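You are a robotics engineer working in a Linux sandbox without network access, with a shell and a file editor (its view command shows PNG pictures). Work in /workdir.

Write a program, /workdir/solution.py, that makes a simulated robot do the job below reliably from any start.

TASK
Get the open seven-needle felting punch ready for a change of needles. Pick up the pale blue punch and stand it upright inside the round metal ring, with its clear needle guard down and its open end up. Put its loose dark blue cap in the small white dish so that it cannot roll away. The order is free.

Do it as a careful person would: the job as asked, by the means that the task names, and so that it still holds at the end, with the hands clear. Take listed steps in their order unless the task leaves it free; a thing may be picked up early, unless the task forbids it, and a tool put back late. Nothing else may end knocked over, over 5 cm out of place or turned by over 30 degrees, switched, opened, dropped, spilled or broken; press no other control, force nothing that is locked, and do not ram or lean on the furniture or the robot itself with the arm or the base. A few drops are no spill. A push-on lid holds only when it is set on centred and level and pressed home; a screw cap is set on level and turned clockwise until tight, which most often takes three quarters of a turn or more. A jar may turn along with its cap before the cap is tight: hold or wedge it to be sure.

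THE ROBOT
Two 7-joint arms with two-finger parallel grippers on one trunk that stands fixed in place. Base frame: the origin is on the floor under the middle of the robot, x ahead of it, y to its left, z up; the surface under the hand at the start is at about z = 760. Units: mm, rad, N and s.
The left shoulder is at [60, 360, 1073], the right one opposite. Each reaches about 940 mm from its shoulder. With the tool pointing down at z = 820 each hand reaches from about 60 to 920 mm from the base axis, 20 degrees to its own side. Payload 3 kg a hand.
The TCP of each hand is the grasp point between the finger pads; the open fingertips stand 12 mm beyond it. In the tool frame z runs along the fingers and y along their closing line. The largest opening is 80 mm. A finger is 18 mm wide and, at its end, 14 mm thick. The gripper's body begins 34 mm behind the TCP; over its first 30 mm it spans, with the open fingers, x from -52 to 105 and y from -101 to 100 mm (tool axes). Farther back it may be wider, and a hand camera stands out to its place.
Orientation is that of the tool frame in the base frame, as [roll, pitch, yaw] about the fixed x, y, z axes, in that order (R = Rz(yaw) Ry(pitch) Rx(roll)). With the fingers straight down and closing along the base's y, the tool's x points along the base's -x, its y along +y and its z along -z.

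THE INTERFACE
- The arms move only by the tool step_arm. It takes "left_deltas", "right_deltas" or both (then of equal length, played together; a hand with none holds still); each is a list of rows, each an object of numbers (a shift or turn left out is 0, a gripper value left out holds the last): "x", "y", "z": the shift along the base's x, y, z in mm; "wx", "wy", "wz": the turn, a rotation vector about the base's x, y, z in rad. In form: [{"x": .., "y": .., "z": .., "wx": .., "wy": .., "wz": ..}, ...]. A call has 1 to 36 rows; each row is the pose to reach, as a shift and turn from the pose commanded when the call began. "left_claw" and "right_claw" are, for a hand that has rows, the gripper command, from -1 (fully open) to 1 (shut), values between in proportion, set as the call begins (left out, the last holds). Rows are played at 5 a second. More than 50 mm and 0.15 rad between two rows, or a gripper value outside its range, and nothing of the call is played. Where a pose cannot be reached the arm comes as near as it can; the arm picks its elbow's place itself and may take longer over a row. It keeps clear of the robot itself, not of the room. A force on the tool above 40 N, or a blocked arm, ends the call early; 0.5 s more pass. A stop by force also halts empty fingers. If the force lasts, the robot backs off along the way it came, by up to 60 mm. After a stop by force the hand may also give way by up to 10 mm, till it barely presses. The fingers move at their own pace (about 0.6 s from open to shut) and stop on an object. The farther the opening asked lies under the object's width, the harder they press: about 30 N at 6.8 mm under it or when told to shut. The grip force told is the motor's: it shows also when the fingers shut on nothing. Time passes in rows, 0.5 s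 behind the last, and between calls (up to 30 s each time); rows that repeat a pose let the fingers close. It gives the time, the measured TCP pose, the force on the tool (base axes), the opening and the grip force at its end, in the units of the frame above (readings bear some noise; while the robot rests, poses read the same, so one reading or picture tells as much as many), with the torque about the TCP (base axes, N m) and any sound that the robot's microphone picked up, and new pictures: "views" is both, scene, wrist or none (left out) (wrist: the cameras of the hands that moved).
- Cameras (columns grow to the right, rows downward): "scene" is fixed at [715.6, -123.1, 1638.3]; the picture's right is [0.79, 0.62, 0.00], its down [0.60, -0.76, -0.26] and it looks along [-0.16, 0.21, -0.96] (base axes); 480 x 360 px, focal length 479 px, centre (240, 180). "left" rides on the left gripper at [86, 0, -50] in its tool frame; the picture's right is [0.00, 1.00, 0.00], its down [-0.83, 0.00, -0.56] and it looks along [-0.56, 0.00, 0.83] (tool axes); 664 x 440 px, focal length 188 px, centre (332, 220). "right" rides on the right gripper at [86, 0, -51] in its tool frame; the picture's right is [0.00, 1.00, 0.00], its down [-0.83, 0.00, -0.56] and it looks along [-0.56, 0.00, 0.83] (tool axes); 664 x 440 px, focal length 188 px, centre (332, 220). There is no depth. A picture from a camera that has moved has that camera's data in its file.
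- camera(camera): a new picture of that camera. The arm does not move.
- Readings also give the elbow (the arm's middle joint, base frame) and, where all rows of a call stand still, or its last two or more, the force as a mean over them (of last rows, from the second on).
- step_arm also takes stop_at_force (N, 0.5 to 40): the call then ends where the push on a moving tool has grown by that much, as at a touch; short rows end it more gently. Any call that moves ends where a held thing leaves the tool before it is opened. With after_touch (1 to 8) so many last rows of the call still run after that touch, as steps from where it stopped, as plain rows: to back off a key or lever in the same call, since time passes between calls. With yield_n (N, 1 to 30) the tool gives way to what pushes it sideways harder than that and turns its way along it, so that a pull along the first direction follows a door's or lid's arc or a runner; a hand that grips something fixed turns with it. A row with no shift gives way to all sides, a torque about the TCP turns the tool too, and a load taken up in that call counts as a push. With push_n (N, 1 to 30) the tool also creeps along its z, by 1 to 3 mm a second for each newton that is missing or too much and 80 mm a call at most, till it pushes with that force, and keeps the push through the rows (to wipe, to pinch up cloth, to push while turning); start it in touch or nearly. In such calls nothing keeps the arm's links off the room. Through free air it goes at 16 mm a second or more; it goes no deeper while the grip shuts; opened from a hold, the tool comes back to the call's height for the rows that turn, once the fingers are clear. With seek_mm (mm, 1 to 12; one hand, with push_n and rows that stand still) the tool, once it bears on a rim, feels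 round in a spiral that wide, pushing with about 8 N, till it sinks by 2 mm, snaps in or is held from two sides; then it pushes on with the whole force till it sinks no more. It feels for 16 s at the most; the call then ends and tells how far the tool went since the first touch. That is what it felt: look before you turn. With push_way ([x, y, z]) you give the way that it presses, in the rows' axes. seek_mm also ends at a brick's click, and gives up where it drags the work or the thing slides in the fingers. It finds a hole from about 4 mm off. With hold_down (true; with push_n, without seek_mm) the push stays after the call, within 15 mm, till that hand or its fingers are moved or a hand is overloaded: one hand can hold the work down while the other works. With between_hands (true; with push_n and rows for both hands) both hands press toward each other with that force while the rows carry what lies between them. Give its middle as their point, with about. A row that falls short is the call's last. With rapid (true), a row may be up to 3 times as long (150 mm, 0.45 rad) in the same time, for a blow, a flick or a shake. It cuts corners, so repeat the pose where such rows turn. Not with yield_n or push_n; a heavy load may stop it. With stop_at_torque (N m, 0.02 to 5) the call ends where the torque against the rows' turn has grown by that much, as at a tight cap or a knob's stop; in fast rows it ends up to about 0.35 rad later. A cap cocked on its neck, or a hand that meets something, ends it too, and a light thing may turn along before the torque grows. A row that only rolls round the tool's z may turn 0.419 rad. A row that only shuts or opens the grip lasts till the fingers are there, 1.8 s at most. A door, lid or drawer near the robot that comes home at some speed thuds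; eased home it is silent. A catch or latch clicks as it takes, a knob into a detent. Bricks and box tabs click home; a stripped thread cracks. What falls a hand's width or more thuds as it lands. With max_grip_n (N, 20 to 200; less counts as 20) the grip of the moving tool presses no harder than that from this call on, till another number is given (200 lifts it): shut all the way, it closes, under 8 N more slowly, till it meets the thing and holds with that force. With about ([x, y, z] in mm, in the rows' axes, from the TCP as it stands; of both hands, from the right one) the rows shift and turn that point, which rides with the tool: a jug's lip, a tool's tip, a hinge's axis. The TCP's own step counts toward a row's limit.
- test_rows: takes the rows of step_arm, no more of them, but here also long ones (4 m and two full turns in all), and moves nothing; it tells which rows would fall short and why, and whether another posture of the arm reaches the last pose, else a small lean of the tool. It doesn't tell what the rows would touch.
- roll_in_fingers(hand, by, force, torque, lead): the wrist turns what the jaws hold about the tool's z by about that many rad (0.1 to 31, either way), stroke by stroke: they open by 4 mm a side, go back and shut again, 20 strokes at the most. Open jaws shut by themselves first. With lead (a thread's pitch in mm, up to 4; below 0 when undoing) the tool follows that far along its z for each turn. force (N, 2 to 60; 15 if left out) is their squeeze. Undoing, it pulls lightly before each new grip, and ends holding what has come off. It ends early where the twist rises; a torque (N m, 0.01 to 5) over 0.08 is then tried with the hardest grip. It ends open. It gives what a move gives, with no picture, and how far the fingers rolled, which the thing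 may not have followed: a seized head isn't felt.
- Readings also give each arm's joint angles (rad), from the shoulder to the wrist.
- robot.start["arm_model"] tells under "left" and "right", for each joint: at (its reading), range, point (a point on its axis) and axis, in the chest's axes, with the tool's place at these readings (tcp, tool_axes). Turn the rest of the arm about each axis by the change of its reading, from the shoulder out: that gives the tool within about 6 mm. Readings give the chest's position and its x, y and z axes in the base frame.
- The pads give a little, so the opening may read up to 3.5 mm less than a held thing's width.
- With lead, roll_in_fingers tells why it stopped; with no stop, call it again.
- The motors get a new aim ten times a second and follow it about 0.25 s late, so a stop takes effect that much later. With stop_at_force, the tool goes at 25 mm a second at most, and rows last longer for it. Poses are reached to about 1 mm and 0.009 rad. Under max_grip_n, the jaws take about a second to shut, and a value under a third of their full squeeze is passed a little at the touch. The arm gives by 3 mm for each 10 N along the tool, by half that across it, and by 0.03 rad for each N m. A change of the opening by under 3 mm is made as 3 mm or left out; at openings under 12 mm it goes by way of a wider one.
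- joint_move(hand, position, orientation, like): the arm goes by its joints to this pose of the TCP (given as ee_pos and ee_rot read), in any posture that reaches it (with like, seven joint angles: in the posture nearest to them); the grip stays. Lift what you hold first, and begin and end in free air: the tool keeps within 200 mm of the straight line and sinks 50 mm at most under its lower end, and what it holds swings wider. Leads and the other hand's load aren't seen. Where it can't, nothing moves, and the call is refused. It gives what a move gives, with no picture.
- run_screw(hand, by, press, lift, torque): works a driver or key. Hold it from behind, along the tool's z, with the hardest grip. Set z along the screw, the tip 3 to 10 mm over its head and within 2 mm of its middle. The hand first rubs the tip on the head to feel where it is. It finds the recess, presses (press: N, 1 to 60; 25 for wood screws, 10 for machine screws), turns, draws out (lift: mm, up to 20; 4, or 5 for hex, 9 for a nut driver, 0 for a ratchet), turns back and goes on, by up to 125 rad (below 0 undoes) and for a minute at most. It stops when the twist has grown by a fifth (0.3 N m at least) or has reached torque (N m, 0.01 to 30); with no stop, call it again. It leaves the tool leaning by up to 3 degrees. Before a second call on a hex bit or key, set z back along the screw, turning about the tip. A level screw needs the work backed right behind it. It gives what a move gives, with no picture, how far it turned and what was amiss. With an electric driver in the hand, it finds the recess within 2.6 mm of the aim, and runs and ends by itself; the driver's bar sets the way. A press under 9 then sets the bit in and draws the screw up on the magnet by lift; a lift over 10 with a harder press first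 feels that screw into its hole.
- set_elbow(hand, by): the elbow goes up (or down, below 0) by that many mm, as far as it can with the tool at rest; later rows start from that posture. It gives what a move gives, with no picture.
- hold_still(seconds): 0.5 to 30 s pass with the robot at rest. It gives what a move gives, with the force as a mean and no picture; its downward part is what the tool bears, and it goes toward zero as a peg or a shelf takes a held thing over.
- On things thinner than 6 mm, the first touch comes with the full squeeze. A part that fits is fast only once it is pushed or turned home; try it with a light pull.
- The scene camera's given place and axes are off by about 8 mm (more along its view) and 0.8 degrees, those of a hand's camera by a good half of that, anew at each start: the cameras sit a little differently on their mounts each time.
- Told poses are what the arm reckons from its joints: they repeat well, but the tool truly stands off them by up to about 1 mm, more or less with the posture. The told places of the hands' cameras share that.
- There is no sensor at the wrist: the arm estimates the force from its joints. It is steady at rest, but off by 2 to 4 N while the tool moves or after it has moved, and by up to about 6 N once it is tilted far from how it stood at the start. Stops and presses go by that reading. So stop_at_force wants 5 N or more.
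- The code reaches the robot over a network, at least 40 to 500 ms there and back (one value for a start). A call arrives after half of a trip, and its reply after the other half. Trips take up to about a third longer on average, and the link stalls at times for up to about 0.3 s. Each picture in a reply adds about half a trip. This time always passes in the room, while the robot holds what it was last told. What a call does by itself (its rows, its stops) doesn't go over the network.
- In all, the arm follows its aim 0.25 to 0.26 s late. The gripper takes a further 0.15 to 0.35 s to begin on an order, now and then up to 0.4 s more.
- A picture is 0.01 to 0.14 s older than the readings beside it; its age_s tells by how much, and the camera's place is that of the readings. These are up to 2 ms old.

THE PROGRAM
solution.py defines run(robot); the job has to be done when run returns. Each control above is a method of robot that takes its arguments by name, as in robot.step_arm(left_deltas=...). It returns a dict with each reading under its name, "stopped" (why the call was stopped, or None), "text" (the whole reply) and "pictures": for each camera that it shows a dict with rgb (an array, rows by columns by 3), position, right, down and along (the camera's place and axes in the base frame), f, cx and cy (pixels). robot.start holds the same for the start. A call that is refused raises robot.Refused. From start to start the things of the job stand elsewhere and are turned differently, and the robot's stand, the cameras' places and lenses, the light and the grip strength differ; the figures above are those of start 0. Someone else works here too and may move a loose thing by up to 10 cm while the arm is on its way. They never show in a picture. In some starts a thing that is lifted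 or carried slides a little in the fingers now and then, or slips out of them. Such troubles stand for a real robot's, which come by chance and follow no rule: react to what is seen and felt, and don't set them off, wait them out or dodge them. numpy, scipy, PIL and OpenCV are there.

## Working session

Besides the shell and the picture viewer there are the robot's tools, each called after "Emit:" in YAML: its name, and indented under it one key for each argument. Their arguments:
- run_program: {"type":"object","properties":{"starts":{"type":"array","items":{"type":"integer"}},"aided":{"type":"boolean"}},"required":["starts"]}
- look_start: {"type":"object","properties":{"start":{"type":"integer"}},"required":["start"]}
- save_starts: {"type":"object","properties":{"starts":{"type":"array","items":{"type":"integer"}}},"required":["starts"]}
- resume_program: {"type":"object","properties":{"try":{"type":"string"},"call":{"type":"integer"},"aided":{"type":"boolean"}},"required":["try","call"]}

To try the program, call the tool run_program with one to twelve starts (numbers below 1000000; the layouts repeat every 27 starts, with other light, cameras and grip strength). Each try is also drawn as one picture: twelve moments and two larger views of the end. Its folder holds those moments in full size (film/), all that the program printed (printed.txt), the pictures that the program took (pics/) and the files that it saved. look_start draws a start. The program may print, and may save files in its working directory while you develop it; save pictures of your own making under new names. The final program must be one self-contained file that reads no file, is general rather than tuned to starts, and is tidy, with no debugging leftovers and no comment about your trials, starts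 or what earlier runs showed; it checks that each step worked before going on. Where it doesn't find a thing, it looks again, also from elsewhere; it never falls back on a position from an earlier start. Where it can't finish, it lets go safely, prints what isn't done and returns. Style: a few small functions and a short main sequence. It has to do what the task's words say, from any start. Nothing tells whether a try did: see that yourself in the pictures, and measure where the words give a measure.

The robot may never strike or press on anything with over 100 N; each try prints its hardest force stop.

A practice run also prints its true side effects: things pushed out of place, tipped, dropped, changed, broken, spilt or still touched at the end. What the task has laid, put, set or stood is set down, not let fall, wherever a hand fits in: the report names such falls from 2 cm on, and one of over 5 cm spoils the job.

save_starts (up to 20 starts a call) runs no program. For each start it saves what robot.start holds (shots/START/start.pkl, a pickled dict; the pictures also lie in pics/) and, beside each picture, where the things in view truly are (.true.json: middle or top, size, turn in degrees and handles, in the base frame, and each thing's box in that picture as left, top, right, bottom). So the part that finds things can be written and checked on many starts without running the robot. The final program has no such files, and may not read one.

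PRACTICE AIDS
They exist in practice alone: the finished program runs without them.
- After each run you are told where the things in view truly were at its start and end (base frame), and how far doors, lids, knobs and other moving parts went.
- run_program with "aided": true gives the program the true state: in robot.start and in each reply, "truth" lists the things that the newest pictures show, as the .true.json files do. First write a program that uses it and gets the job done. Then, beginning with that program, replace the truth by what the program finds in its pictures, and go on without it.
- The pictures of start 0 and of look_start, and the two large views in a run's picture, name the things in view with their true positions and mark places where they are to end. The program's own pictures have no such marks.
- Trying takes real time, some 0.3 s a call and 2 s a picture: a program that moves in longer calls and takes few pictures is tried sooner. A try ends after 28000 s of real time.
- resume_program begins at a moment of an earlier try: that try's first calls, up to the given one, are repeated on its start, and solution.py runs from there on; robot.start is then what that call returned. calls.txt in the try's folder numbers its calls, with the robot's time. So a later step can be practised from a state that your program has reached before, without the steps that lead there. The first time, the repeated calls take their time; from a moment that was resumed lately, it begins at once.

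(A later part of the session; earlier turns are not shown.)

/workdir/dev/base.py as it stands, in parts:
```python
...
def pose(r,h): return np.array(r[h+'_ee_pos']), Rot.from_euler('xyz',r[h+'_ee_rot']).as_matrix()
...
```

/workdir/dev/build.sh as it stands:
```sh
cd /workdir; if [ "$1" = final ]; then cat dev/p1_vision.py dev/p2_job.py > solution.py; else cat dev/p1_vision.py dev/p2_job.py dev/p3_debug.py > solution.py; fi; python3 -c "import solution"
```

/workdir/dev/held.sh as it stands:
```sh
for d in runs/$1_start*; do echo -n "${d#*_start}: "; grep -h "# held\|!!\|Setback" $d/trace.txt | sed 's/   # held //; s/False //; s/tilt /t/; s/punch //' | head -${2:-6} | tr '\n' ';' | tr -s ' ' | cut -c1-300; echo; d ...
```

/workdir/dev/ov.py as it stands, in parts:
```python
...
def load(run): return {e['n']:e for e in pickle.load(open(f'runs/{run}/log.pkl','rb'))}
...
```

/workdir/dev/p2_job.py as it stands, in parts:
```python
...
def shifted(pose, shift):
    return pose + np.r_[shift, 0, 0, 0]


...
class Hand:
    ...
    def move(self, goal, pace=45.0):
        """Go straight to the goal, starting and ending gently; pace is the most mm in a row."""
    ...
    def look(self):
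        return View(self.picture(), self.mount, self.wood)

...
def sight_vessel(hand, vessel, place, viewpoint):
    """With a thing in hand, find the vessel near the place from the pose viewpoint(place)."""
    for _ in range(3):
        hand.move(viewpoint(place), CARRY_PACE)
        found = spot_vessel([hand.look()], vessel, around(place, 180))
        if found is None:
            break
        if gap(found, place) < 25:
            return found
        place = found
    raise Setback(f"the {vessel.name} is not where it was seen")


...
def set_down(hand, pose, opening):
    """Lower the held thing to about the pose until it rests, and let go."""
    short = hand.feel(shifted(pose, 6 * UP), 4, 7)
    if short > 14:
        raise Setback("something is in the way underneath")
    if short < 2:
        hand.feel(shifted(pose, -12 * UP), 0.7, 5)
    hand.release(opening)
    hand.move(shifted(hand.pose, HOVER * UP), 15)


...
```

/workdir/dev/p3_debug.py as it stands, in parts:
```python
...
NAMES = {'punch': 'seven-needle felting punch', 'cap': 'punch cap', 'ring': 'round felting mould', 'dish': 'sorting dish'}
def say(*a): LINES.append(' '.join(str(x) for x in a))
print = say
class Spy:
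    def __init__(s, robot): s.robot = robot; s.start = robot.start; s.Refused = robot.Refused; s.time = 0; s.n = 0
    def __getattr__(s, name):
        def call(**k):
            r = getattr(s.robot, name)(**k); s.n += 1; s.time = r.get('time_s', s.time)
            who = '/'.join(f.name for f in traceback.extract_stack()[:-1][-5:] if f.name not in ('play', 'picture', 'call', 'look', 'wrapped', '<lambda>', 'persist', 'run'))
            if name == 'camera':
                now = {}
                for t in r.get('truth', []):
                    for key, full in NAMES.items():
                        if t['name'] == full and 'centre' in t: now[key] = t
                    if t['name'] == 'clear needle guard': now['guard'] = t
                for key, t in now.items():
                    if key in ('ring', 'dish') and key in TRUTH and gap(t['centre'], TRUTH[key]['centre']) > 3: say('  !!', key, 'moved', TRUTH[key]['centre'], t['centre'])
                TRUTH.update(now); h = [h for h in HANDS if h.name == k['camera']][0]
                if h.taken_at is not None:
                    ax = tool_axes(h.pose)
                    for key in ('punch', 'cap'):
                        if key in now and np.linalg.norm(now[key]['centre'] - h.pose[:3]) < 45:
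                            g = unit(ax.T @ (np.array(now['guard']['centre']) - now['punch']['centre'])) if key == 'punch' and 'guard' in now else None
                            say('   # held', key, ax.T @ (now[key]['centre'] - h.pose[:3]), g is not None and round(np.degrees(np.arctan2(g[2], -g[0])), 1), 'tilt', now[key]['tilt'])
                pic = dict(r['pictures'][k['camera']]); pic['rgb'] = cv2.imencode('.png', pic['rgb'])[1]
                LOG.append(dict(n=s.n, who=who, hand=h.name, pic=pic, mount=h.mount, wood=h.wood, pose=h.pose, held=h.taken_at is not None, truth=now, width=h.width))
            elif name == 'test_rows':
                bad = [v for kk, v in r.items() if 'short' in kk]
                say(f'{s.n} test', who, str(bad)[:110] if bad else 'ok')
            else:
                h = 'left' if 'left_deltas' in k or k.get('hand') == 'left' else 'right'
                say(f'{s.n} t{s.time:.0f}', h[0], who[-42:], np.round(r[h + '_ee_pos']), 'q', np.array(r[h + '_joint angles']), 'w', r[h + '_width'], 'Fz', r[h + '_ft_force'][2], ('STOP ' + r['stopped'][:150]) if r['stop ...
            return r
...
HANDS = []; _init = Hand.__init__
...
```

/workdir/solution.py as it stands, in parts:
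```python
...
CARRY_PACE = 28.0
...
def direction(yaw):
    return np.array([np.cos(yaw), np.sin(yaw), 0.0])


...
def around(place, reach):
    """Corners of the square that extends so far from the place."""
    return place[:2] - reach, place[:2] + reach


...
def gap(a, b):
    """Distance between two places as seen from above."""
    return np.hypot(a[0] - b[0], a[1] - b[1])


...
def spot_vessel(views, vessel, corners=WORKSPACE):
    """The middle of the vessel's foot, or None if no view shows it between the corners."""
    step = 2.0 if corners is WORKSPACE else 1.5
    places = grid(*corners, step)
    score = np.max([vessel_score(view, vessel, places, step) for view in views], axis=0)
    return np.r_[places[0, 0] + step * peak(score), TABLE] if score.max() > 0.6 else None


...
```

Emit:
run_program:
  starts: [11,15,18,19,20,21]
  aided: true

```text
start 11: the program ran to its end; ended at 305 s after 137 calls; force stops 0; side effects: none; picture: runs/011_start11/film.png
truly, at the start (base frame, mm): seven-needle felting punch middle [794.0, 19.0, 786.0], turned 36.0 degrees; round felting mould top [762.0, 195.0, 759.0], turned -132.0 degrees; punch cap middle [739.0, -126.0, 775.0], turned -85.0 degrees; sorting dish middle [569.0, -111.0, 772.0], turned -92.0 degrees; round felting mould middle [762.0, 195.0, 769.0], turned -132.0 degrees; clear needle guard middle [768.0, 55.0, 786.0], slid to -0.0 (shut 0.0, open 22.0); white foam block middle [777.0, -252.0, 770.0]; guard lock collar middle [776.0, 45.0, 786.0], turned to -0.0 degrees (shut 0.0, open 60.0); wooden holder handle middle [763.0, -99.0, 773.0], turned -90.0 degrees; leaf-printed paper sheet middle [846.0, -283.0, 761.0], its own corners [[698.0, -147.0, 761.0], [671.0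, -381.0, 761.0], [994.0, -418.0, 761.0], [1021.0, -185.0, 761.0]], 100% lying open; tea-stained paper sheet middle [846.0, -281.0, 760.0], its own corners [[697.0, -147.0, 760.0], [672.0, -381.0, 760.0], [996.0, -415.0, 760.0], [1020.0, -182.0, 760.0]], 100% lying open; folded pipe cleaner middle [872.0, -194.0, 809.0]; leather thumb guard middle [809.0, -136.0, 764.0]; slim wooden needle holder middle [763.0, -80.0, 766.0], turned 89.0 degrees; red wool scrap middle [870.0, -213.0, 786.0]; felting pad middle [833.0, 16.0, 766.0]
truly, at the end (base frame, mm): seven-needle felting punch middle [765.0, 192.0, 821.0], turned 1.0 degrees; round felting mould top [762.0, 195.0, 759.0], turned -132.0 degrees; punch cap middle [569.0, -111.0, 778.0], turned 22.0 degrees; sorting dish middle [569.0, -111.0, 772.0], turned -93.0 degrees; lilac wool tuft middle [717.0, 500.0, 771.0]; yellow wool tuft middle [771.0, 430.0, 769.0]; white foam block middle [777.0, -252.0, 770.0]; clear needle guard middle [765.0, 192.0, 776.0], slid to -0.0 (shut 0.0, open 22.0); round felting mould middle [762.0, 195.0, 769.0], turned -132.0 degrees
truly, parts that move: clear needle guard slides from 0 (shut) to 22 (open) mm: -0 at the start, -0 to -0 on the way, -0 at the end; guard lock collar turns from 0 (shut) to 60 (open) degrees: -0 at the start, -0 to -0 on the way, 0 at the end; kitchen scale tare button slides from 0 (shut) to 2 (open) mm: -0 at the start, -0 to -0 on the way, -0 at the end
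Done: the cap is in the dish, the punch stands in the ring

start 15: the program ran to its end; ended at 270 s after 138 calls; force stops 0; side effects: none; picture: runs/011_start15/film.png
truly, at the start (base frame, mm): seven-needle felting punch middle [794.0, 19.0, 786.0], turned 36.0 degrees; round felting mould top [429.0, 162.0, 759.0], turned -70.0 degrees; punch cap middle [739.0, -126.0, 775.0], turned -85.0 degrees; sorting dish middle [620.0, 73.0, 772.0], turned -98.0 degrees; white foam block middle [777.0, -252.0, 770.0]; wooden holder handle middle [763.0, -99.0, 773.0], turned -90.0 degrees; round felting mould middle [429.0, 162.0, 769.0], turned -70.0 degrees; slim wooden needle holder middle [763.0, -80.0, 766.0], turned 89.0 degrees; wooden three-needle holder middle [795.0, -99.0, 773.0], turned -90.0 degrees; folded pipe cleaner middle [872.0, -194.0, 809.0]; leather thumb guard middle [809.0, -136.0, 764.0]; red wool scrap middle [870.0, -213.0, 786.0]; leather finger guard middle [838.0, -132.0, 766.0]; clear needle guard middle [768.0, 55.0, 786.0], slid to -0.0 (shut 0.0, open 22.0); leaf-printed paper sheet middle [846.0, -283.0, 761.0], its own corners [[698.0, -147.0, 761.0], [671.0, -381.0, 761.0], [994.0, -418.0, 761.0], [1021.0, -185.0, 761.0]], 100% lying open; tea-stained paper sheet middle [846.0, -281.0, 760.0], its own corners [[697.0, -147.0, 760.0], [672.0, -381.0, 760.0], [996.0, -415.0, 760.0], [1020.0, -182.0, 760.0]], 100% lying open
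truly, at the end (base frame, mm): seven-needle felting punch middle [432.0, 162.0, 821.0], turned -48.0 degrees; round felting mould top [429.0, 162.0, 759.0], turned -70.0 degrees; punch cap middle [619.0, 74.0, 778.0], turned 34.0 degrees; sorting dish middle [620.0, 73.0, 772.0], turned -98.0 degrees; guard lock collar middle [432.0, 162.0, 789.0], turned to 0.0 degrees (shut 0.0, open 60.0); clear needle guard middle [432.0, 162.0, 776.0], slid to -0.0 (shut 0.0, open 22.0); round felting mould middle [429.0, 162.0, 769.0], turned -70.0 degrees; lilac wool tuft middle [717.0, 500.0, 771.0]; white foam block middle [777.0, -252.0, 770.0]; yellow wool tuft middle [771.0, 430.0, 769.0]
truly, parts that move: clear needle guard slides from 0 (shut) to 22 (open) mm: -0 at the start, -0 to 1.1 on the way, -0 at the end; guard lock collar turns from 0 (shut) to 60 (open) degrees: -0 at the start, -0 to -0 on the way, 0 at the end; kitchen scale tare button slides from 0 (shut) to 2 (open) mm: -0 at the start, -0 to -0 on the way, -0 at the end
Done: the cap is in the dish, the punch stands in the ring

start 18: the program ran to its end; ended at 347 s after 168 calls; force stops 0; side effects: none; picture: runs/011_start18/film.png
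truly, at the start (base frame, mm): seven-needle felting punch middle [744.0, 19.0, 786.0], turned 36.0 degrees; round felting mould top [388.0, -27.0, 759.0], turned 85.0 degrees; punch cap middle [689.0, -126.0, 775.0], turned -85.0 degrees; sorting dish middle [575.0, -51.0, 772.0], turned -18.0 degrees; clear needle guard middle [718.0, 55.0, 786.0], slid to -0.0 (shut 0.0, open 22.0); guard lock collar middle [726.0, 45.0, 786.0], turned to -0.0 degrees (shut 0.0, open 60.0); round felting mould middle [388.0, -27.0, 769.0], turned 85.0 degrees; white foam block middle [727.0, -252.0, 770.0]; felting pad middle [783.0, 16.0, 766.0]; slim wooden needle holder middle [713.0, -80.0, 766.0], turned 89.0 degrees; square shade card middle [824.0, 62.0, 772.0], its own corners [[761.0, 64.0, 772.0], [826.0, 0.0, 772.0], [886.0, 60.0, 772.0], [821.0, 125.0, 772.0]], 100% lying open; wooden holder handle middle [713.0, -99.0, 773.0], turned -90.0 degrees; wooden three-needle holder middle [745.0, -99.0, 773.0], turned -90.0 degrees; leather thumb guard middle [759.0, -136.0, 764.0]; folded pipe cleaner middle [822.0, -194.0, 809.0]; yellow wool tuft middle [721.0, 430.0, 769.0]
truly, at the end (base frame, mm): seven-needle felting punch middle [390.0, -27.0, 821.0], turned 1.0 degrees; round felting mould top [388.0, -27.0, 759.0], turned 85.0 degrees; punch cap middle [609.0, 38.0, 778.0], turned 33.0 degrees; sorting dish middle [611.0, 37.0, 772.0], turned -20.0 degrees; lilac wool tuft middle [667.0, 500.0, 771.0]; white foam block middle [727.0, -252.0, 770.0]; yellow wool tuft middle [721.0, 430.0, 769.0]; guard lock collar middle [390.0, -27.0, 789.0], turned to 0.0 degrees (shut 0.0, open 60.0); clear needle guard middle [390.0, -27.0, 776.0], slid to -0.0 (shut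 0.0, open 22.0); kitchen scale tare button middle [664.0, 585.0, 779.0], slid to -0.0 (shut 0.0, open 2.0); round felting mould middle [388.0, -27.0, 769.0], turned 85.0 degrees
truly, parts that move: clear needle guard slides from 0 (shut) to 22 (open) mm: -0 at the start, -0 to 1.3 on the way, -0 at the end; guard lock collar turns from 0 (shut) to 60 (open) degrees: -0 at the start, -0 to -0 on the way, 0 at the end; kitchen scale tare button slides from 0 (shut) to 2 (open) mm: -0 at the start, -0 to -0 on the way, -0 at the end
  !! dish moved [575.0, -51.0, 772.0] [600.0, 12.0, 772.0]
  !! dish moved [600.0, 12.0, 772.0] [611.0, 37.0, 772.0]
Setback: the dish is not where it was seen
Done: the cap is in the dish, the punch stands in the ring

start 19: the program ran to its end; ended at 294 s after 135 calls; force stops 0; side effects: none; picture: runs/011_start19/film.png
truly, at the start (base frame, mm): seven-needle felting punch middle [794.0, 19.0, 786.0], turned 36.0 degrees; round felting mould top [526.0, 214.0, 759.0], turned -136.0 degrees; punch cap middle [739.0, -126.0, 775.0], turned -85.0 degrees; sorting dish middle [487.0, -168.0, 772.0], turned -45.0 degrees; round felting mould middle [526.0, 214.0, 769.0], turned -136.0 degrees; clear needle guard middle [768.0, 55.0, 786.0], slid to -0.0 (shut 0.0, open 22.0); guard lock collar middle [776.0, 45.0, 786.0], turned to -0.0 degrees (shut 0.0, open 60.0); white foam block middle [777.0, -252.0, 770.0]; wooden holder handle middle [763.0, -99.0, 773.0], turned -90.0 degrees; slim wooden needle holder middle [763.0, -80.0, 766.0], turned 89.0 degrees; wooden three-needle holder middle [795.0, -99.0, 773.0], turned -90.0 degrees; leather thumb guard middle [809.0, -136.0, 764.0]; felting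 pad middle [833.0, 16.0, 766.0]; yellow wool tuft middle [771.0, 430.0, 769.0]; square shade card middle [874.0, 62.0, 772.0], its own corners [[811.0, 64.0, 772.0], [876.0, 0.0, 772.0], [936.0, 60.0, 772.0], [871.0, 125.0, 772.0]], 100% lying open; leaf-printed paper sheet middle [846.0, -283.0, 761.0], its own corners [[698.0, -147.0, 761.0], [671.0, -381.0, 761.0], [994.0, -418.0, 761.0], [1021.0, -185.0, 761.0]], 100% lying open
truly, at the end (base frame, mm): seven-needle felting punch middle [526.0, 213.0, 821.0], turned -29.0 degrees; round felting mould top [526.0, 214.0, 759.0], turned -136.0 degrees; punch cap middle [487.0, -167.0, 778.0], turned 20.0 degrees; sorting dish middle [487.0, -168.0, 772.0], turned -45.0 degrees; clear needle guard middle [526.0, 213.0, 776.0], slid to -0.0 (shut 0.0, open 22.0); round felting mould middle [526.0, 214.0, 769.0], turned -136.0 degrees; lilac wool tuft middle [717.0, 500.0, 771.0]; yellow wool tuft middle [771.0, 430.0, 769.0]; white foam block middle [777.0, -252.0, 770.0]
truly, parts that move: clear needle guard slides from 0 (shut) to 22 (open) mm: -0 at the start, -0 to -0 on the way, -0 at the end; guard lock collar turns from 0 (shut) to 60 (open) degrees: -0 at the start, -0 to -0 on the way, 0 at the end; kitchen scale tare button slides from 0 (shut) to 2 (open) mm: -0 at the start, -0 to -0 on the way, -0 at the end
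Done: the cap is in the dish, the punch stands in the ring

start 20: the program ran to its end; ended at 305 s after 139 calls; force stops 0; side effects: none; picture: runs/011_start20/film.png
truly, at the start (base frame, mm): seven-needle felting punch middle [794.0, -31.0, 786.0], turned 36.0 degrees; round felting mould top [486.0, 169.0, 759.0], turned -19.0 degrees; punch cap middle [739.0, -176.0, 775.0], turned -85.0 degrees; sorting dish middle [575.0, -135.0, 772.0], turned 86.0 degrees; round felting mould middle [486.0, 169.0, 769.0], turned -19.0 degrees; white foam block middle [777.0, -302.0, 770.0]; clear needle guard middle [768.0, 5.0, 786.0], slid to -0.0 (shut 0.0, open 22.0); guard lock collar middle [776.0, -5.0, 786.0], turned to -0.0 degrees (shut 0.0, open 60.0); wooden holder handle middle [763.0, -149.0, 773.0], turned -90.0 degrees; leaf-printed paper sheet middle [846.0, -333.0, 761.0], its own corners [[698.0, -197.0, 761.0], [671.0, -431.0, 761.0], [994.0, -468.0, 761.0], [1021.0, -235.0, 761.0]], 100% lying open; folded pipe cleaner middle [872.0, -244.0, 809.0]; tea-stained paper sheet middle [846.0, -331.0, 760.0], its own corners [[697.0, -197.0, 760.0], [672.0, -431.0, 760.0], [996.0, -465.0, 760.0], [1020.0, -232.0, 760.0]], 100% lying open; slim wooden needle holder middle [763.0, -130.0, 766.0], turned 89.0 degrees; leather thumb guard middle [809.0, -186.0, 764.0]; red wool scrap middle [870.0, -263.0, 786.0]; wooden three-needle holder middle [795.0, -149.0, 773.0], turned -90.0 degrees
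truly, at the end (base frame, mm): seven-needle felting punch middle [486.0, 169.0, 821.0], turned -69.0 degrees; round felting mould top [486.0, 169.0, 759.0], turned -19.0 degrees; punch cap middle [575.0, -135.0, 778.0], turned 19.0 degrees; sorting dish middle [575.0, -135.0, 772.0], turned 86.0 degrees; guard lock collar middle [487.0, 169.0, 789.0], turned to 0.0 degrees (shut 0.0, open 60.0); clear needle guard middle [486.0, 169.0, 776.0], slid to -0.0 (shut 0.0, open 22.0); round felting mould middle [486.0, 169.0, 769.0], turned -19.0 degrees; lilac wool tuft middle [717.0, 450.0, 771.0]; yellow wool tuft middle [771.0, 380.0, 769.0]; white foam block middle [777.0, -302.0, 770.0]; kitchen scale tare button middle [714.0, 535.0, 779.0], slid to -0.0 (shut 0.0, open 2.0)
truly, parts that move: clear needle guard slides from 0 (shut) to 22 (open) mm: -0 at the start, -0 to 0.5 on the way, -0 at the end; guard lock collar turns from 0 (shut) to 60 (open) degrees: -0 at the start, -0 to -0 on the way, 0 at the end; kitchen scale tare button slides from 0 (shut) to 2 (open) mm: -0 at the start, -0 to -0 on the way, -0 at the end
Done: the cap is in the dish, the punch stands in the ring

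start 21: the program ran to its end; ended at 280 s after 138 calls; force stops 0; side effects: none; picture: runs/011_start21/film.png
truly, at the start (base frame, mm): seven-needle felting punch middle [794.0, -31.0, 786.0], turned 36.0 degrees; round felting mould top [546.0, 74.0, 759.0], turned 123.0 degrees; punch cap middle [739.0, -177.0, 775.0], turned -85.0 degrees; sorting dish middle [584.0, -371.0, 772.0], turned 177.0 degrees; round felting mould middle [546.0, 74.0, 769.0], turned 123.0 degrees; clear needle guard middle [768.0, 5.0, 786.0], slid to -0.0 (shut 0.0, open 22.0); guard lock collar middle [776.0, -5.0, 786.0], turned to -0.0 degrees (shut 0.0, open 60.0); felting pad middle [833.0, -34.0, 766.0]; square shade card middle [874.0, 12.0, 772.0], its own corners [[811.0, 14.0, 772.0], [876.0, -50.0, 772.0], [936.0, 10.0, 772.0], [871.0, 74.0, 772.0]], 100% lying open; slim wooden needle holder middle [763.0, -130.0, 766.0], turned 89.0 degrees; yellow wool tuft middle [771.0, 380.0, 769.0]; wooden holder handle middle [763.0, -149.0, 773.0], turned -90.0 degrees; wooden three-needle holder middle [795.0, -149.0, 773.0], turned -90.0 degrees; ivory wool tuft middle [998.0, 41.0, 826.0]; pipe cleaner armature middle [993.0, 24.0, 825.0]; white foam block middle [777.0, -303.0, 770.0]
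truly, at the end (base frame, mm): seven-needle felting punch middle [547.0, 73.0, 821.0], turned -34.0 degrees; round felting mould top [546.0, 74.0, 759.0], turned 123.0 degrees; punch cap middle [584.0, -373.0, 778.0], turned -5.0 degrees; sorting dish middle [584.0, -371.0, 772.0], turned 177.0 degrees; punch needle middle [546.0, 79.0, 803.0], turned -34.0 degrees; punch needle middle [552.0, 77.0, 803.0], turned -34.0 degrees; punch needle middle [549.0, 73.0, 803.0], turned -34.0 degrees; punch needle middle [553.0, 71.0, 803.0], turned -34.0 degrees; guard lock collar middle [547.0, 74.0, 789.0], turned to 0.0 degrees (shut 0.0, open 60.0); clear needle guard middle [547.0, 73.0, 776.0], slid to -0.0 (shut 0.0, open 22.0); round felting mould middle [546.0, 74.0, 769.0], turned 123.0 degrees; lilac wool tuft middle [717.0, 450.0, 771.0]; yellow wool tuft middle [771.0, 380.0, 769.0]; white foam block middle [777.0, -303.0, 770.0]
truly, parts that move: clear needle guard slides from 0 (shut) to 22 (open) mm: -0 at the start, -0 to 0.3 on the way, -0 at the end; guard lock collar turns from 0 (shut) to 60 (open) degrees: -0 at the start, -0 to -0 on the way, 0 at the end; kitchen scale tare button slides from 0 (shut) to 2 (open) mm: -0 at the start, -0 to -0 on the way, -0 at the end
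Done: the cap is in the dish, the punch stands in the ring
```

```bash
cd /workdir; grep -n -B7 -A12 -m1 "!! dish" runs/011_start18/trace.txt | cut -c1-185 | sed 's/ q \[[^]]*\]//'; sh dev/held.sh 011; grep -h "ring_evid" runs/011*/trace.txt | cut -c24-30 | tr '\n' ' '
```

```text
12-19 t46 r inspect/look_over/travel/move [714. -80. 910.] w 80.0 Fz 1.5  
13-21 t49 r inspect/look_over/travel/move [ 740. -146.  910.] w 80.0 Fz 0.9  
14-   = inspect cap Lie([ 687.6 -125.7  776.2] [-99.5  -9.4   3.9] m0.63) | true ([689.0, -126.0, 775.0], -85.0, 90)
15-23 test put_cap_in_dish/take_cap/reachable_style/can_reach ok
16-24 t52 r take_cap/reach_round/set_fingers [ 740. -145.  910.] w 38.5 Fz 0.9  
17-25 t55 r reach_round/travel/move [ 674. -128.  905.] w 38.5 Fz 1.1  
18-26 t57 r reach_round/travel/move [ 674. -127.  840.] w 38.5 Fz 2.3  
19:  !! dish moved [575.0, -51.0, 772.0] [600.0, 12.0, 772.0]
20-28 t59 r take_cap/reach_round/move [ 674. -126.  813.] w 38.5 Fz 2.7  
21-29 t62 r take_cap/reach_round/feel [ 674. -126.  779.] w 38.5 Fz 1.3  
22-   = reach_round cap Lie([ 687.6 -125.6  775.7] [-99.6  -8.5   3.4] m0.70) | true ([689.0, -126.0, 775.0], -85.0, 90)
23-30 t64 r put_cap_in_dish/take_cap/grip/set_fingers [ 674. -127.  779.] w 29.4 Fz 0.8  
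24-31 t66 r put_cap_in_dish/take_cap/move [ 660. -127.  780.] w 29.4 Fz 1.5  
25-32 t68 r t_cap_in_dish/take_cap/release/set_fingers [ 660. -127.  780.] w 39.4 Fz 1.5  
26-33 t70 r put_cap_in_dish/take_cap/move [ 673. -126.  779.] w 39.4 Fz 3.4  
27-34 t72 r put_cap_in_dish/take_cap/grip/set_fingers [ 674. -126.  779.] w 29.5 Fz 2.3  
28-35 t74 r put_cap_in_dish/lay_in_dish/move [ 674. -127.  820.] w 29.5 Fz 0.8  
29-36 t78 r lay_in_dish/sight_vessel/move [604. -54. 820.] w 29.5 Fz 0.7  
30-37 t81 r lay_in_dish/sight_vessel/move [542.  10. 820.] w 29.5 Fz 0.5  
31-  !! dish moved [600.0, 12.0, 772.0] [611.0, 37.0, 772.0]
11: cap [ 1.3 -0.2 2.6] t71;[ 1.7 -0.7 2.4] 19.7 t90;[1.2 0.1 2.6] 20.1 t0;[1.4 0.4 2.7] 19.7 t0;[1.1 0.1 2.4] 20.2 t0;[1.4 0.1 2.6] 20.2 t0;

15: cap [-0.4 -0.1 3.2] t72;[ 0.5 -0.2 2.6] 20.2 t90;[ 0.5 -0.4 2.1] 20.1 t1;[-0.1 -0.5 2.3] 19.9 t1;[ 0.1 -0.3 2. ] 21.0 t1;[0.6 0.3 2. ] 20.2 t1;

18:  !! dish moved [575.0, -51.0, 772.0] [600.0, 12.0, 772.0]; !! dish moved [600.0, 12.0, 772.0] [611.0, 37.0, 772.0];cap [-1.5 0.1 4.6] t72;Setback: the dish is not where it was seen;cap [-1. -0.7 2.3] t72;[ 0.2 -0.5 2.8] 20.0 t90;

19: cap [ 2.1 -0. 4.2] t74;[0.4 0.2 3.1] 20.5 t90;[3.4 0.1 2.7] 20.1 t0;[3.2 0.3 2.2] 20.9 t1;[ 2.8 -0.2 2.9] 20.1 t0;[ 3.2 -0.5 2.3] 20.2 t0;

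20: cap [-0.3 0.8 4. ] t73;[ 0.6 -0.3 2.9] 20.5 t90;[ 0.3 -0.7 3. ] 20.5 t1;[-0.3 0.3 3. ] 20.1 t0;[0.1 0.3 3.2] 20.2 t1;[0.2 0.1 2.5] 20.2 t0;

21: cap [-0.3 0.1 1.6] t71;[ 0.8 -0.1 2.4] 20.3 t90;[0.4 0.3 2.1] 21.1 t1;[0.1 0.3 2.4] 20.5 t1;[ 0.2 -0.3 2.2] 21.4 t1;[ 0.3 -0.2 2.6] 20.2 t0;

 0.7713  0.7620  0.7799  0.7691  0.7479  0.7638  0.6813  0.6713  0.7409  0.7476  0.6987  0.6527 
```

View /workdir/runs/011_start18/film.png

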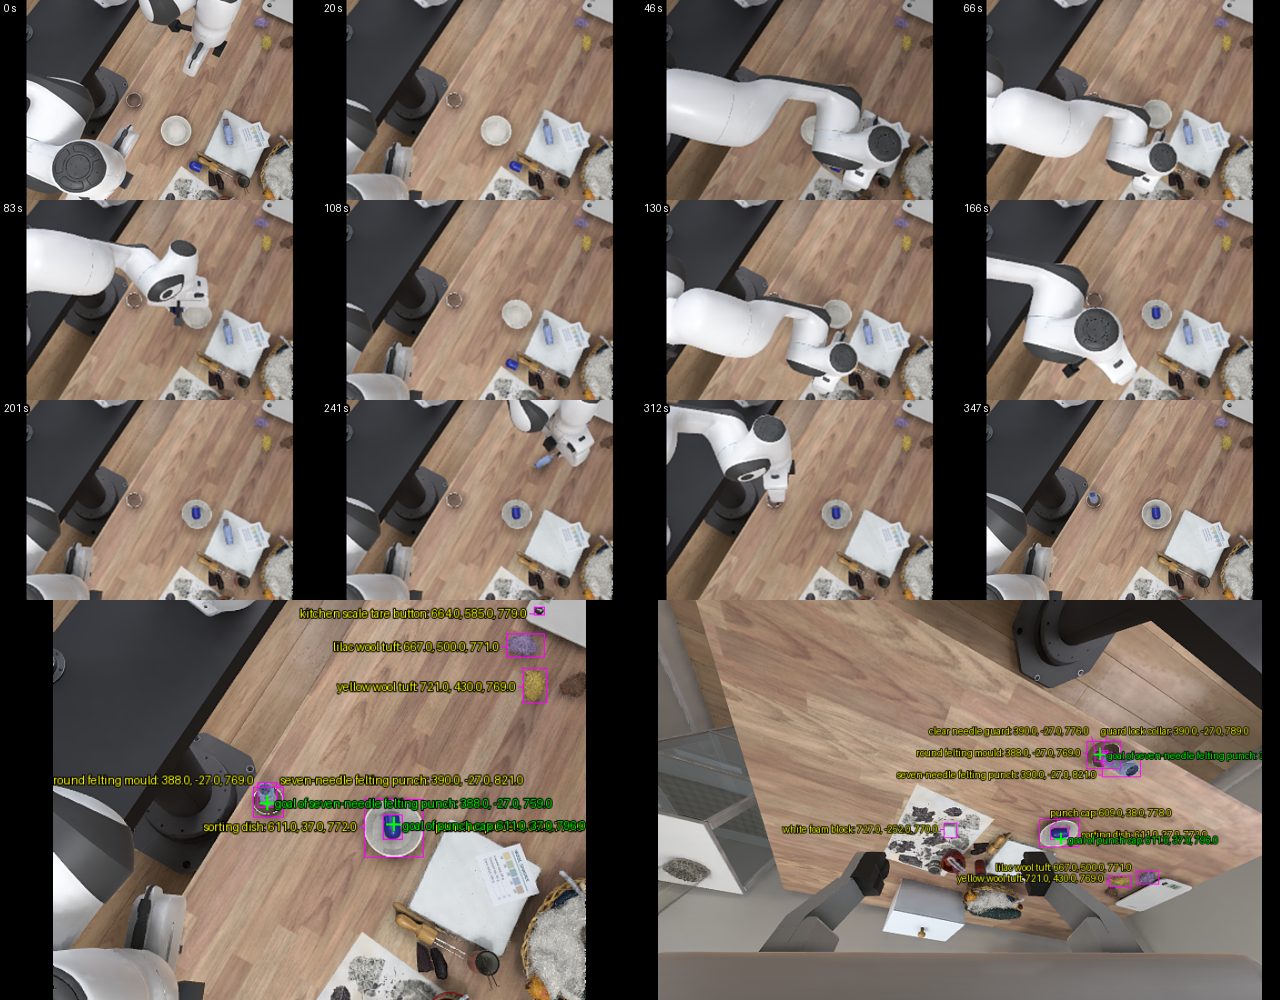

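```bash
cd /workdir; python3 - <<'E'
def sub(a,b):
    global s
    assert s.count(a)>=1,a
    s=s.replace(a,b)
s=open('dev/p2_job.py').read()
sub('''        hand.move(viewpoint(place), CARRY_PACE)
        found = spot_vessel([hand.look()], vessel, around(place, 180))
        if found is None:
            break
        if gap(found, place) < 25:
            return found
        place = found
''','''        pose = viewpoint(place)
        for farther in (0, 90):  # from there a vessel shows that has been moved under the hand
            hand.move(shifted(pose, farther * direction(pose[3])), CARRY_PACE)
            found = spot_vessel([hand.look()], vessel, around(place, 180))
            if found is not None:
                break
        else:
            break
        if gap(found, place) < 25 and not farther:
            return found
        place = found
''')
sub("    if short > 14:","    if short > 5:")
open('dev/p2_job.py','w').write(s)
s=open('dev/p3_debug.py').read()
sub('''        def call(**k):
            r = getattr(s.robot, name)(**k); s.n += 1; s.time = r.get('time_s', s.time)
            who = '/'.join(f.name for f in traceback.extract_stack()[:-1][-5:] if f.name not in ('play', 'picture', 'call', 'look', 'wrapped', '<lambda>', 'persist', 'run'))
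''','''        def call(**k):
            who = '/'.join(f.name for f in traceback.extract_stack()[:-1][-6:] if f.name not in ('play', 'picture', 'call', 'look', 'wrapped', '<lambda>', 'persist', 'run', '<module>', '<genexpr>'))
            if name == 'step_arm' and s.fault and s.fault[0] in who and any(h.taken_at is not None for h in HANDS):
                s.fault[1] -= 1
                if s.fault[1] == 0:
                    h = 'left' if 'left_deltas' in k else 'right'; say('  !! injected drop', s.fault[0], [x.pose[:3] for x in HANDS if x.name == h]); s.fault = None
                    for claw in (-0.3, 1): s.robot.step_arm(**{h + '_deltas': [{}] * 6, h + '_claw': claw}); s.n += 1
            r = getattr(s.robot, name)(**k); s.n += 1; s.time = r.get('time_s', s.time)
''')
sub("s.time = 0; s.n = 0\n","""s.time = 0; s.n = 0; s.fault = fault_of(robot.start)
""")
sub("class Spy:",'''FAULTS = {}
def fault_of(start):
    for t in start.get('truth', []):
        if t['name'] == NAMES['ring'] and 'centre' in t:
            for (x, y), f in FAULTS.items():
                if gap((x, y), t['centre']) < 3: return list(f)
class Spy:''')
open('dev/p3_debug.py','w').write(s)
E
cat > dev/fault.py <<'E'
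# usage: fault.py start:where:nth ...   (rewrites FAULTS in solution.py)
import sys,json,glob
F={}
for a in sys.argv[1:]:
    st,w,n=a.split(':');T=json.load(open(glob.glob(f'/workdir/shots/{int(st)%27}/pics/*scene*.true.json')[0]));T=T if isinstance(T,list) else T.get('things',T)
    c=[t for t in T if t['name']=='round felting mould' and 'centre' in t]
    if not c:
        for f in glob.glob(f'/workdir/shots/{int(st)%27}/pics/*.true.json'):
            T=json.load(open(f));T=T if isinstance(T,list) else T.get('things',T);c+=[t for t in T if t['name']=='round felting mould' and 'centre' in t]
    F[tuple(c[0]['centre'][:2])]=(w,int(n))
s=open('/workdir/solution.py').read().replace('FAULTS = {}','FAULTS = '+repr(F));open('/workdir/solution.py','w').write(s);print(F)
E
sh dev/build.sh; python3 dev/fault.py 22:lay_in_dish/move:2 23:lay_out_punch/set_down:1 24:sight_vessel/move:1 25:stand_in_ring/move:1 26:carry_over_ring/sight_vessel:1
```

```text
{(591.0, 350.0): ('lay_in_dish/move', 2), (781.0, 257.0): ('lay_out_punch/set_down', 1), (596.0, 104.0): ('sight_vessel/move', 1), (569.0, -90.0): ('stand_in_ring/move', 1), (640.0, 310.0): ('carry_over_ring/sight_vessel', 1)}
```

Emit:
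run_program:
  starts: [22,23,24,25,26]
  aided: true

```text
start 22: the program ran to its end; ended at 786 s after 408 calls; force stops 0; side effects: punch/cap was dropped, not set down; picture: runs/012_start22/film.png
truly, at the start (base frame, mm): seven-needle felting punch middle [794.0, 19.0, 786.0], turned 36.0 degrees; round felting mould top [591.0, 350.0, 759.0], turned -132.0 degrees; punch cap middle [739.0, -126.0, 775.0], turned -85.0 degrees; sorting dish middle [441.0, -156.0, 772.0], turned 177.0 degrees; wooden holder handle middle [763.0, -99.0, 773.0], turned -90.0 degrees; white foam block middle [777.0, -252.0, 770.0]; slim wooden needle holder middle [763.0, -80.0, 766.0], turned 89.0 degrees; round felting mould middle [591.0, 350.0, 769.0], turned -132.0 degrees; wooden three-needle holder middle [795.0, -99.0, 773.0], turned -90.0 degrees; leather thumb guard middle [809.0, -136.0, 764.0]; folded pipe cleaner middle [872.0, -194.0, 809.0]; leather finger guard middle [838.0, -132.0, 766.0]; red wool scrap middle [870.0, -213.0, 786.0]; pink wool curl middle [882.0, -227.0, 789.0]; painted bowl middle [881.0, -199.0, 784.0], turned -90.0 degrees; plum wool scrap middle [897.0, -187.0, 789.0]
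truly, at the end (base frame, mm): seven-needle felting punch middle [592.0, 352.0, 821.0], turned -8.0 degrees; round felting mould top [591.0, 350.0, 759.0], turned -132.0 degrees; punch cap middle [137.0, 121.0, 66.0], turned 12.0 degrees; sorting dish middle [527.0, -115.0, 772.0], turned 178.0 degrees; clear needle guard middle [592.0, 352.0, 776.0], slid to -0.0 (shut 0.0, open 22.0); round felting mould middle [591.0, 350.0, 769.0], turned -132.0 degrees; lilac wool tuft middle [717.0, 500.0, 771.0]; white foam block middle [777.0, -252.0, 770.0]; yellow wool tuft middle [771.0, 430.0, 769.0]
truly, parts that move: clear needle guard slides from 0 (shut) to 22 (open) mm: -0 at the start, -0 to 1 on the way, -0 at the end; guard lock collar turns from 0 (shut) to 60 (open) degrees: -0 at the start, -0 to -0 on the way, 0 at the end; kitchen scale tare button slides from 0 (shut) to 2 (open) mm: -0 at the start, -0 to -0 on the way, -0 at the end
  !! injected drop lay_in_dish/move [array([413.3, -92.6, 820.6])]
Setback: what was held has slipped out
  !! dish moved [441.0, -156.0, 772.0] [527.0, -115.0, 772.0]
Setback: the cap is nowhere to be seen
Setback: the cap is nowhere to be seen
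Setback: the cap is nowhere to be seen
Setback: the cap is nowhere to be seen
Setback: the cap is nowhere to be seen
Setback: the cap is nowhere to be seen
Setback: the cap is nowhere to be seen
Setback: the cap is nowhere to be seen
Setback: the cap is nowhere to be seen
Setback: the cap is nowhere to be seen
Setback: the cap is nowhere to be seen
Not done: the cap is not in the dish

start 23: the program ran to its end; ended at 406 s after 195 calls; force stops 0; side effects: wood tool was pushed out of place; sorting dish was pushed out of place; slim tool was pushed out of place; picture: runs/012_start23/film.png
truly, at the start (base frame, mm): seven-needle felting punch middle [794.0, 19.0, 786.0], turned 36.0 degrees; round felting mould top [781.0, 257.0, 759.0], turned 168.0 degrees; punch cap middle [739.0, -127.0, 775.0], turned -85.0 degrees; sorting dish middle [613.0, 56.0, 772.0], turned 2.0 degrees; round felting mould middle [781.0, 257.0, 769.0], turned 168.0 degrees; white foam block middle [777.0, -253.0, 770.0]; wooden holder handle middle [763.0, -99.0, 773.0], turned -90.0 degrees; slim wooden needle holder middle [763.0, -80.0, 766.0], turned 89.0 degrees; wooden three-needle holder middle [795.0, -99.0, 773.0], turned -90.0 degrees; clear needle guard middle [768.0, 55.0, 786.0], slid to -0.0 (shut 0.0, open 22.0); leather thumb guard middle [809.0, -137.0, 764.0]; guard lock collar middle [776.0, 45.0, 786.0], turned to -0.0 degrees (shut 0.0, open 60.0); yellow wool tuft middle [771.0, 430.0, 769.0]; folded pipe cleaner middle [872.0, -194.0, 809.0]; leather finger guard middle [838.0, -132.0, 766.0]; lilac wool tuft middle [718.0, 500.0, 771.0]
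truly, at the end (base frame, mm): seven-needle felting punch middle [781.0, 258.0, 821.0], turned -142.0 degrees; round felting mould top [781.0, 257.0, 759.0], turned 168.0 degrees; punch cap middle [728.0, -131.0, 778.0], turned -84.0 degrees; sorting dish middle [724.0, -109.0, 772.0], turned -43.0 degrees; lilac wool tuft middle [718.0, 500.0, 771.0]; clear needle guard middle [781.0, 258.0, 776.0], slid to -0.0 (shut 0.0, open 22.0); yellow wool tuft middle [771.0, 430.0, 769.0]; white foam block middle [777.0, -253.0, 770.0]; round felting mould middle [781.0, 257.0, 769.0], turned 168.0 degrees
truly, parts that move: clear needle guard slides from 0 (shut) to 22 (open) mm: -0 at the start, -0 to 0.1 on the way, -0 at the end; guard lock collar turns from 0 (shut) to 60 (open) degrees: -0 at the start, -0 to 0.2 on the way, 0.2 at the end; kitchen scale tare button slides from 0 (shut) to 2 (open) mm: -0 at the start, -0 to -0 on the way, -0 at the end
Setback: something is in the way underneath
  !! dish moved [613.0, 56.0, 772.0] [724.0, -109.0, 772.0]
  !! injected drop lay_out_punch/set_down [array([615.7, 269.3, 818. ])]
Setback: what was held has slipped out
Done: the cap is in the dish, the punch stands in the ring

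start 24: the program ran to its end; ended at 383 s after 162 calls; force stops 0; side effects: none; picture: runs/012_start24/film.png
truly, at the start (base frame, mm): seven-needle felting punch middle [794.0, 69.0, 786.0], turned 36.0 degrees; round felting mould top [596.0, 104.0, 759.0], turned 102.0 degrees; punch cap middle [739.0, -77.0, 775.0], turned -85.0 degrees; sorting dish middle [432.0, 107.0, 772.0], turned -97.0 degrees; round felting mould middle [596.0, 104.0, 769.0], turned 102.0 degrees; lilac wool tuft middle [718.0, 550.0, 771.0]; yellow wool tuft middle [771.0, 480.0, 769.0]; wooden holder handle middle [763.0, -49.0, 773.0], turned -90.0 degrees; white foam block middle [777.0, -203.0, 770.0]; slim wooden needle holder middle [763.0, -30.0, 766.0], turned 89.0 degrees; wooden three-needle holder middle [795.0, -49.0, 773.0], turned -90.0 degrees; leather thumb guard middle [809.0, -87.0, 764.0]; clear needle guard middle [768.0, 105.0, 786.0], slid to -0.0 (shut 0.0, open 22.0); kitchen scale tare button middle [714.0, 635.0, 779.0], slid to -0.0 (shut 0.0, open 2.0); folded pipe cleaner middle [872.0, -144.0, 809.0]; guard lock collar middle [776.0, 95.0, 786.0], turned to -0.0 degrees (shut 0.0, open 60.0)
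truly, at the end (base frame, mm): seven-needle felting punch middle [597.0, 105.0, 821.0], turned -25.0 degrees; round felting mould top [596.0, 104.0, 759.0], turned 102.0 degrees; punch cap middle [433.0, 107.0, 778.0], turned 47.0 degrees; sorting dish middle [432.0, 107.0, 772.0], turned -97.0 degrees; clear needle guard middle [597.0, 105.0, 776.0], slid to -0.0 (shut 0.0, open 22.0); round felting mould middle [596.0, 104.0, 769.0], turned 102.0 degrees
truly, parts that move: clear needle guard slides from 0 (shut) to 22 (open) mm: -0 at the start, -0 to 0.2 on the way, -0 at the end; kitchen scale tare button slides from 0 (shut) to 2 (open) mm: -0 at the start, -0 to -0 on the way, -0 at the end; guard lock collar turns from 0 (shut) to 60 (open) degrees: -0 at the start, -0 to -0 on the way, 0 at the end
  !! injected drop sight_vessel/move [array([724.8, -77.5, 820. ])]
Setback: what was held has slipped out
Done: the cap is in the dish, the punch stands in the ring

start 25: the program ran to its end; ended at 430 s after 224 calls; force stops 0; side effects: none; picture: runs/012_start25/film.png
truly, at the start (base frame, mm): seven-needle felting punch middle [744.0, -31.0, 786.0], turned 36.0 degrees; round felting mould top [569.0, -90.0, 759.0], turned 20.0 degrees; punch cap middle [689.0, -176.0, 775.0], turned -85.0 degrees; sorting dish middle [423.0, -38.0, 772.0], turned 108.0 degrees; clear needle guard middle [718.0, 5.0, 786.0], slid to -0.0 (shut 0.0, open 22.0); guard lock collar middle [726.0, -5.0, 786.0], turned to -0.0 degrees (shut 0.0, open 60.0); round felting mould middle [569.0, -90.0, 769.0], turned 20.0 degrees; yellow wool tuft middle [721.0, 380.0, 769.0]; felting pad middle [783.0, -34.0, 766.0]; square shade card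 middle [824.0, 12.0, 772.0], its own corners [[761.0, 14.0, 772.0], [826.0, -50.0, 772.0], [886.0, 10.0, 772.0], [821.0, 75.0, 772.0]], 100% lying open; white foam block middle [727.0, -302.0, 770.0]; lilac wool tuft middle [667.0, 450.0, 771.0]; slim wooden needle holder middle [713.0, -130.0, 766.0], turned 89.0 degrees; wooden holder handle middle [713.0, -149.0, 773.0], turned -90.0 degrees; brown wool tuft middle [791.0, 417.0, 771.0]; wooden three-needle holder middle [745.0, -149.0, 773.0], turned -90.0 degrees
truly, at the end (base frame, mm): seven-needle felting punch middle [568.0, -88.0, 821.0], turned -32.0 degrees; round felting mould top [568.0, -90.0, 759.0], turned 20.0 degrees; punch cap middle [426.0, -40.0, 779.0], turned 37.0 degrees; sorting dish middle [423.0, -38.0, 772.0], turned 108.0 degrees; lilac wool tuft middle [667.0, 450.0, 771.0]; clear needle guard middle [568.0, -88.0, 776.0], slid to -0.0 (shut 0.0, open 22.0); yellow wool tuft middle [721.0, 380.0, 769.0]; white foam block middle [727.0, -302.0, 770.0]; round felting mould middle [568.0, -90.0, 769.0], turned 20.0 degrees; kitchen scale tare button middle [664.0, 535.0, 779.0], slid to -0.0 (shut 0.0, open 2.0); wooden holder handle middle [713.0, -149.0, 773.0], turned -90.0 degrees; slim wooden needle holder middle [713.0, -130.0, 766.0], turned 89.0 degrees
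truly, parts that move: clear needle guard slides from 0 (shut) to 22 (open) mm: -0 at the start, -0 to 10.8 on the way, -0 at the end; guard lock collar turns from 0 (shut) to 60 (open) degrees: -0 at the start, -0 to -0 on the way, 0 at the end; kitchen scale tare button slides from 0 (shut) to 2 (open) mm: -0 at the start, -0 to -0 on the way, -0 at the end
  !! injected drop stand_in_ring/move [array([570.2, -86.3, 865.4])]
Setback: what was held has slipped out
Setback: the punch is not where it was seen
Done: the cap is in the dish, the punch stands in the ring

start 26: the program ran to its end; ended at 401 s after 200 calls; force stops 0; side effects: none; picture: runs/012_start26/film.png
truly, at the start (base frame, mm): seven-needle felting punch middle [844.0, 19.0, 786.0], turned 36.0 degrees; round felting mould top [640.0, 310.0, 759.0], turned 141.0 degrees; punch cap middle [789.0, -126.0, 775.0], turned -85.0 degrees; sorting dish middle [552.0, -107.0, 772.0], turned -32.0 degrees; round felting mould middle [640.0, 310.0, 769.0], turned 141.0 degrees; white foam block middle [827.0, -252.0, 770.0]; wooden holder handle middle [813.0, -99.0, 773.0], turned -90.0 degrees; slim wooden needle holder middle [813.0, -80.0, 766.0], turned 89.0 degrees; wooden three-needle holder middle [845.0, -99.0, 773.0], turned -90.0 degrees; leather thumb guard middle [859.0, -136.0, 764.0]; folded pipe cleaner middle [922.0, -194.0, 809.0]; red wool scrap middle [920.0, -213.0, 786.0]; leaf-printed paper sheet middle [896.0, -283.0, 761.0], its own corners [[748.0, -147.0, 761.0], [721.0, -381.0, 761.0], [1044.0, -418.0, 761.0], [1071.0, -185.0, 761.0]], 100% lying open; tea-stained paper sheet middle [896.0, -281.0, 760.0], its own corners [[747.0, -147.0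, 760.0], [722.0, -381.0, 760.0], [1046.0, -415.0, 760.0], [1070.0, -182.0, 760.0]], 100% lying open; leather finger guard middle [888.0, -132.0, 766.0]; pink wool curl middle [932.0, -227.0, 789.0]
truly, at the end (base frame, mm): seven-needle felting punch middle [640.0, 318.0, 821.0], turned -66.0 degrees; round felting mould top [640.0, 310.0, 759.0], turned 141.0 degrees; punch cap middle [552.0, -107.0, 778.0], turned 23.0 degrees; sorting dish middle [552.0, -107.0, 772.0], turned -32.0 degrees; clear needle guard middle [640.0, 318.0, 776.0], slid to -0.0 (shut 0.0, open 22.0); round felting mould middle [640.0, 310.0, 769.0], turned 141.0 degrees
truly, parts that move: clear needle guard slides from 0 (shut) to 22 (open) mm: -0 at the start, -0 to -0 on the way, -0 at the end; guard lock collar turns from 0 (shut) to 60 (open) degrees: -0 at the start, -0 to -0 on the way, 0 at the end; kitchen scale tare button slides from 0 (shut) to 2 (open) mm: -0 at the start, -0 to -0 on the way, -0 at the end; tool drawer slides from 0 (shut) to 300 (open) mm: 0 at the start, 0 to 0 on the way, 0 at the end
  !! injected drop carry_over_ring/sight_vessel [array([576.3, 140.9, 863.4])]
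Setback: what was held has slipped out
Done: the cap is in the dish, the punch stands in the ring
```

```bash
cd /workdir; f() { cut -c1-200 | sed 's/ q \[[^]]*\]//; s/put_cap_in_dish\///; s/put_punch_in_ring\///; s/the force on the tool changed.*/force/'; }; grep -B7 -A7 -m1 "Setback" runs/012_start23/trace.txt | f; echo; grep -A40 -m1 "Setback" runs/012_start25/trace.txt | grep "=\|Setb\|STOP" | f; echo; grep -A200 -m1 "Setback" runs/012_start26/trace.txt | grep "=\|Setb\|STOP\|#" | tail -22 | head -17 | f
```

```text
36 t81 r _cap_in_dish/lay_in_dish/sight_vessel/move [640.   9. 820.] w 28.8 Fz -0.1  
37 t84 r _cap_in_dish/lay_in_dish/sight_vessel/move [573. 118. 821.] w 28.8 Fz 0.1  
   # held cap [-2.7 -0.8 11.6] False tilt 71
   = sight_vessel dish [612.2  55.5 760. ] | true ([613.0, 56.0, 772.0], 2.0, 0)
39 test lay_in_dish/can_reach ok
40 t87 r lay_in_dish/move [612.  55. 819.] w 28.8 Fz -0.7  
41 t89 r lay_in_dish/set_down/feel [613.  56. 793.] w 28.8 Fz 0.2 STOP stopped in row 8 (right hand): force
Setback: something is in the way underneath
42 t91 r back_off/put_back/move [613.  56. 799.] w 28.8 Fz -1.4  
43 t94 r back_off/put_back/move [674. -46. 799.] w 28.8 Fz 1.5  
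44 t98 r back_off/put_back/move [ 724. -127.  799.] w 28.8 Fz 0.3  
45 t99 r back_off/put_back/set_down/feel [ 724. -127.  796.] w 28.8 Fz 1.5 STOP stopped in row 3 (right hand): force
46 t101 r back_off/let_go/feel [ 724. -127.  795.] w 28.8 Fz 1.9 STOP stopped in row 3 (right hand): force
47 t103 r back_off/let_go/release/set_fingers [ 724. -127.  795.] w 41.8 Fz 1.0  
48 t105 r back_off/park/travel/move [ 724. -128.  905.] w 41.8 Fz -1.1  

Setback: what was held has slipped out
   = search None punch [1042.7 -183.8  778.3] | true None
Setback: the punch is not where it was seen
   = search None punch [ 630.5 -123.2  771.8] | true None
   = inspect punch Lie([ 628.3 -113.   777.4] [-96.3  16.1  21.8] m0.66) | true ([628.0, -113.0, 778.0], 84.0, 104)
   = search None ring [567.3 -88.2 760. ] dish [423.8 -36.2 760. ] | true None
   = standing_yaw None 1.2801959262813147 | true None
   = inspect punch Lie([ 628.1 -113.4  779.9] [-95.1  16.6  26. ] m0.69) | true ([628.0, -113.0, 778.0], 84.0, 104)
   = free_place None [611. 260. 760.] | true None

145 t288 l _punch_in_ring/lay_out_punch/set_down/feel [581. 148. 782.] w 26.5 Fz 1.4 STOP stopped in row 3 (left hand): force
   = inspect punch Lie([569.4 146.2 775.4] [65.5 75.6 -0.3] m0.39) | true ([569.0, 146.0, 775.0], -41.0, 90)
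   = reach_round punch Lie([569.5 146.1 774.7] [65.9 75.2  0.8] m0.45) | true ([569.0, 146.0, 775.0], -41.0, 90)
   # held punch [0.3 0.5 2.2] 20.3 tilt 90
   = punch_in_fingers None Lie([ 0.3 -0.6  1. ] [-93.9   0.   34.3] m0.00) | true None
   # held punch [0.6 0.1 2.6] 19.9 tilt 1
   = punch_in_fingers None Lie([ 0.  -0.2  1.4] [-93.9   0.   34.3] m0.00) | true None
   = standing_yaw None 1.7272366407702506 | true None
   # held punch [2.9 0.1 1.3] 20.2 tilt 0
   = sight_vessel ring [640.8 311.2 760. ] | true ([640.0, 310.0, 769.0], 141.0, 0)
   # held punch [ 2.6 -0.7  1.1] 20.2 tilt 0
   = punch_in_fingers None Lie([ 3.6 -0.6  0.7] [-93.9   0.   34.3] m0.00) | true None
   # held punch [ 5.2 -0.1  0.9] 16.1 tilt 4
   = punch_in_fingers None Lie([ 4.1 -0.3  4.3] [-93.9   0.   34.3] m0.00) | true None
   = search None punch [637.3 318.3 821.5] | true None
   = inspect punch Lie([639.8 317.8 819.4] [  -0.     0.2 -100. ] m0.53) | true ([640.0, 318.0, 821.0], -66.0, 0)
   = ring_evidence None 0.72270244 | true None
```

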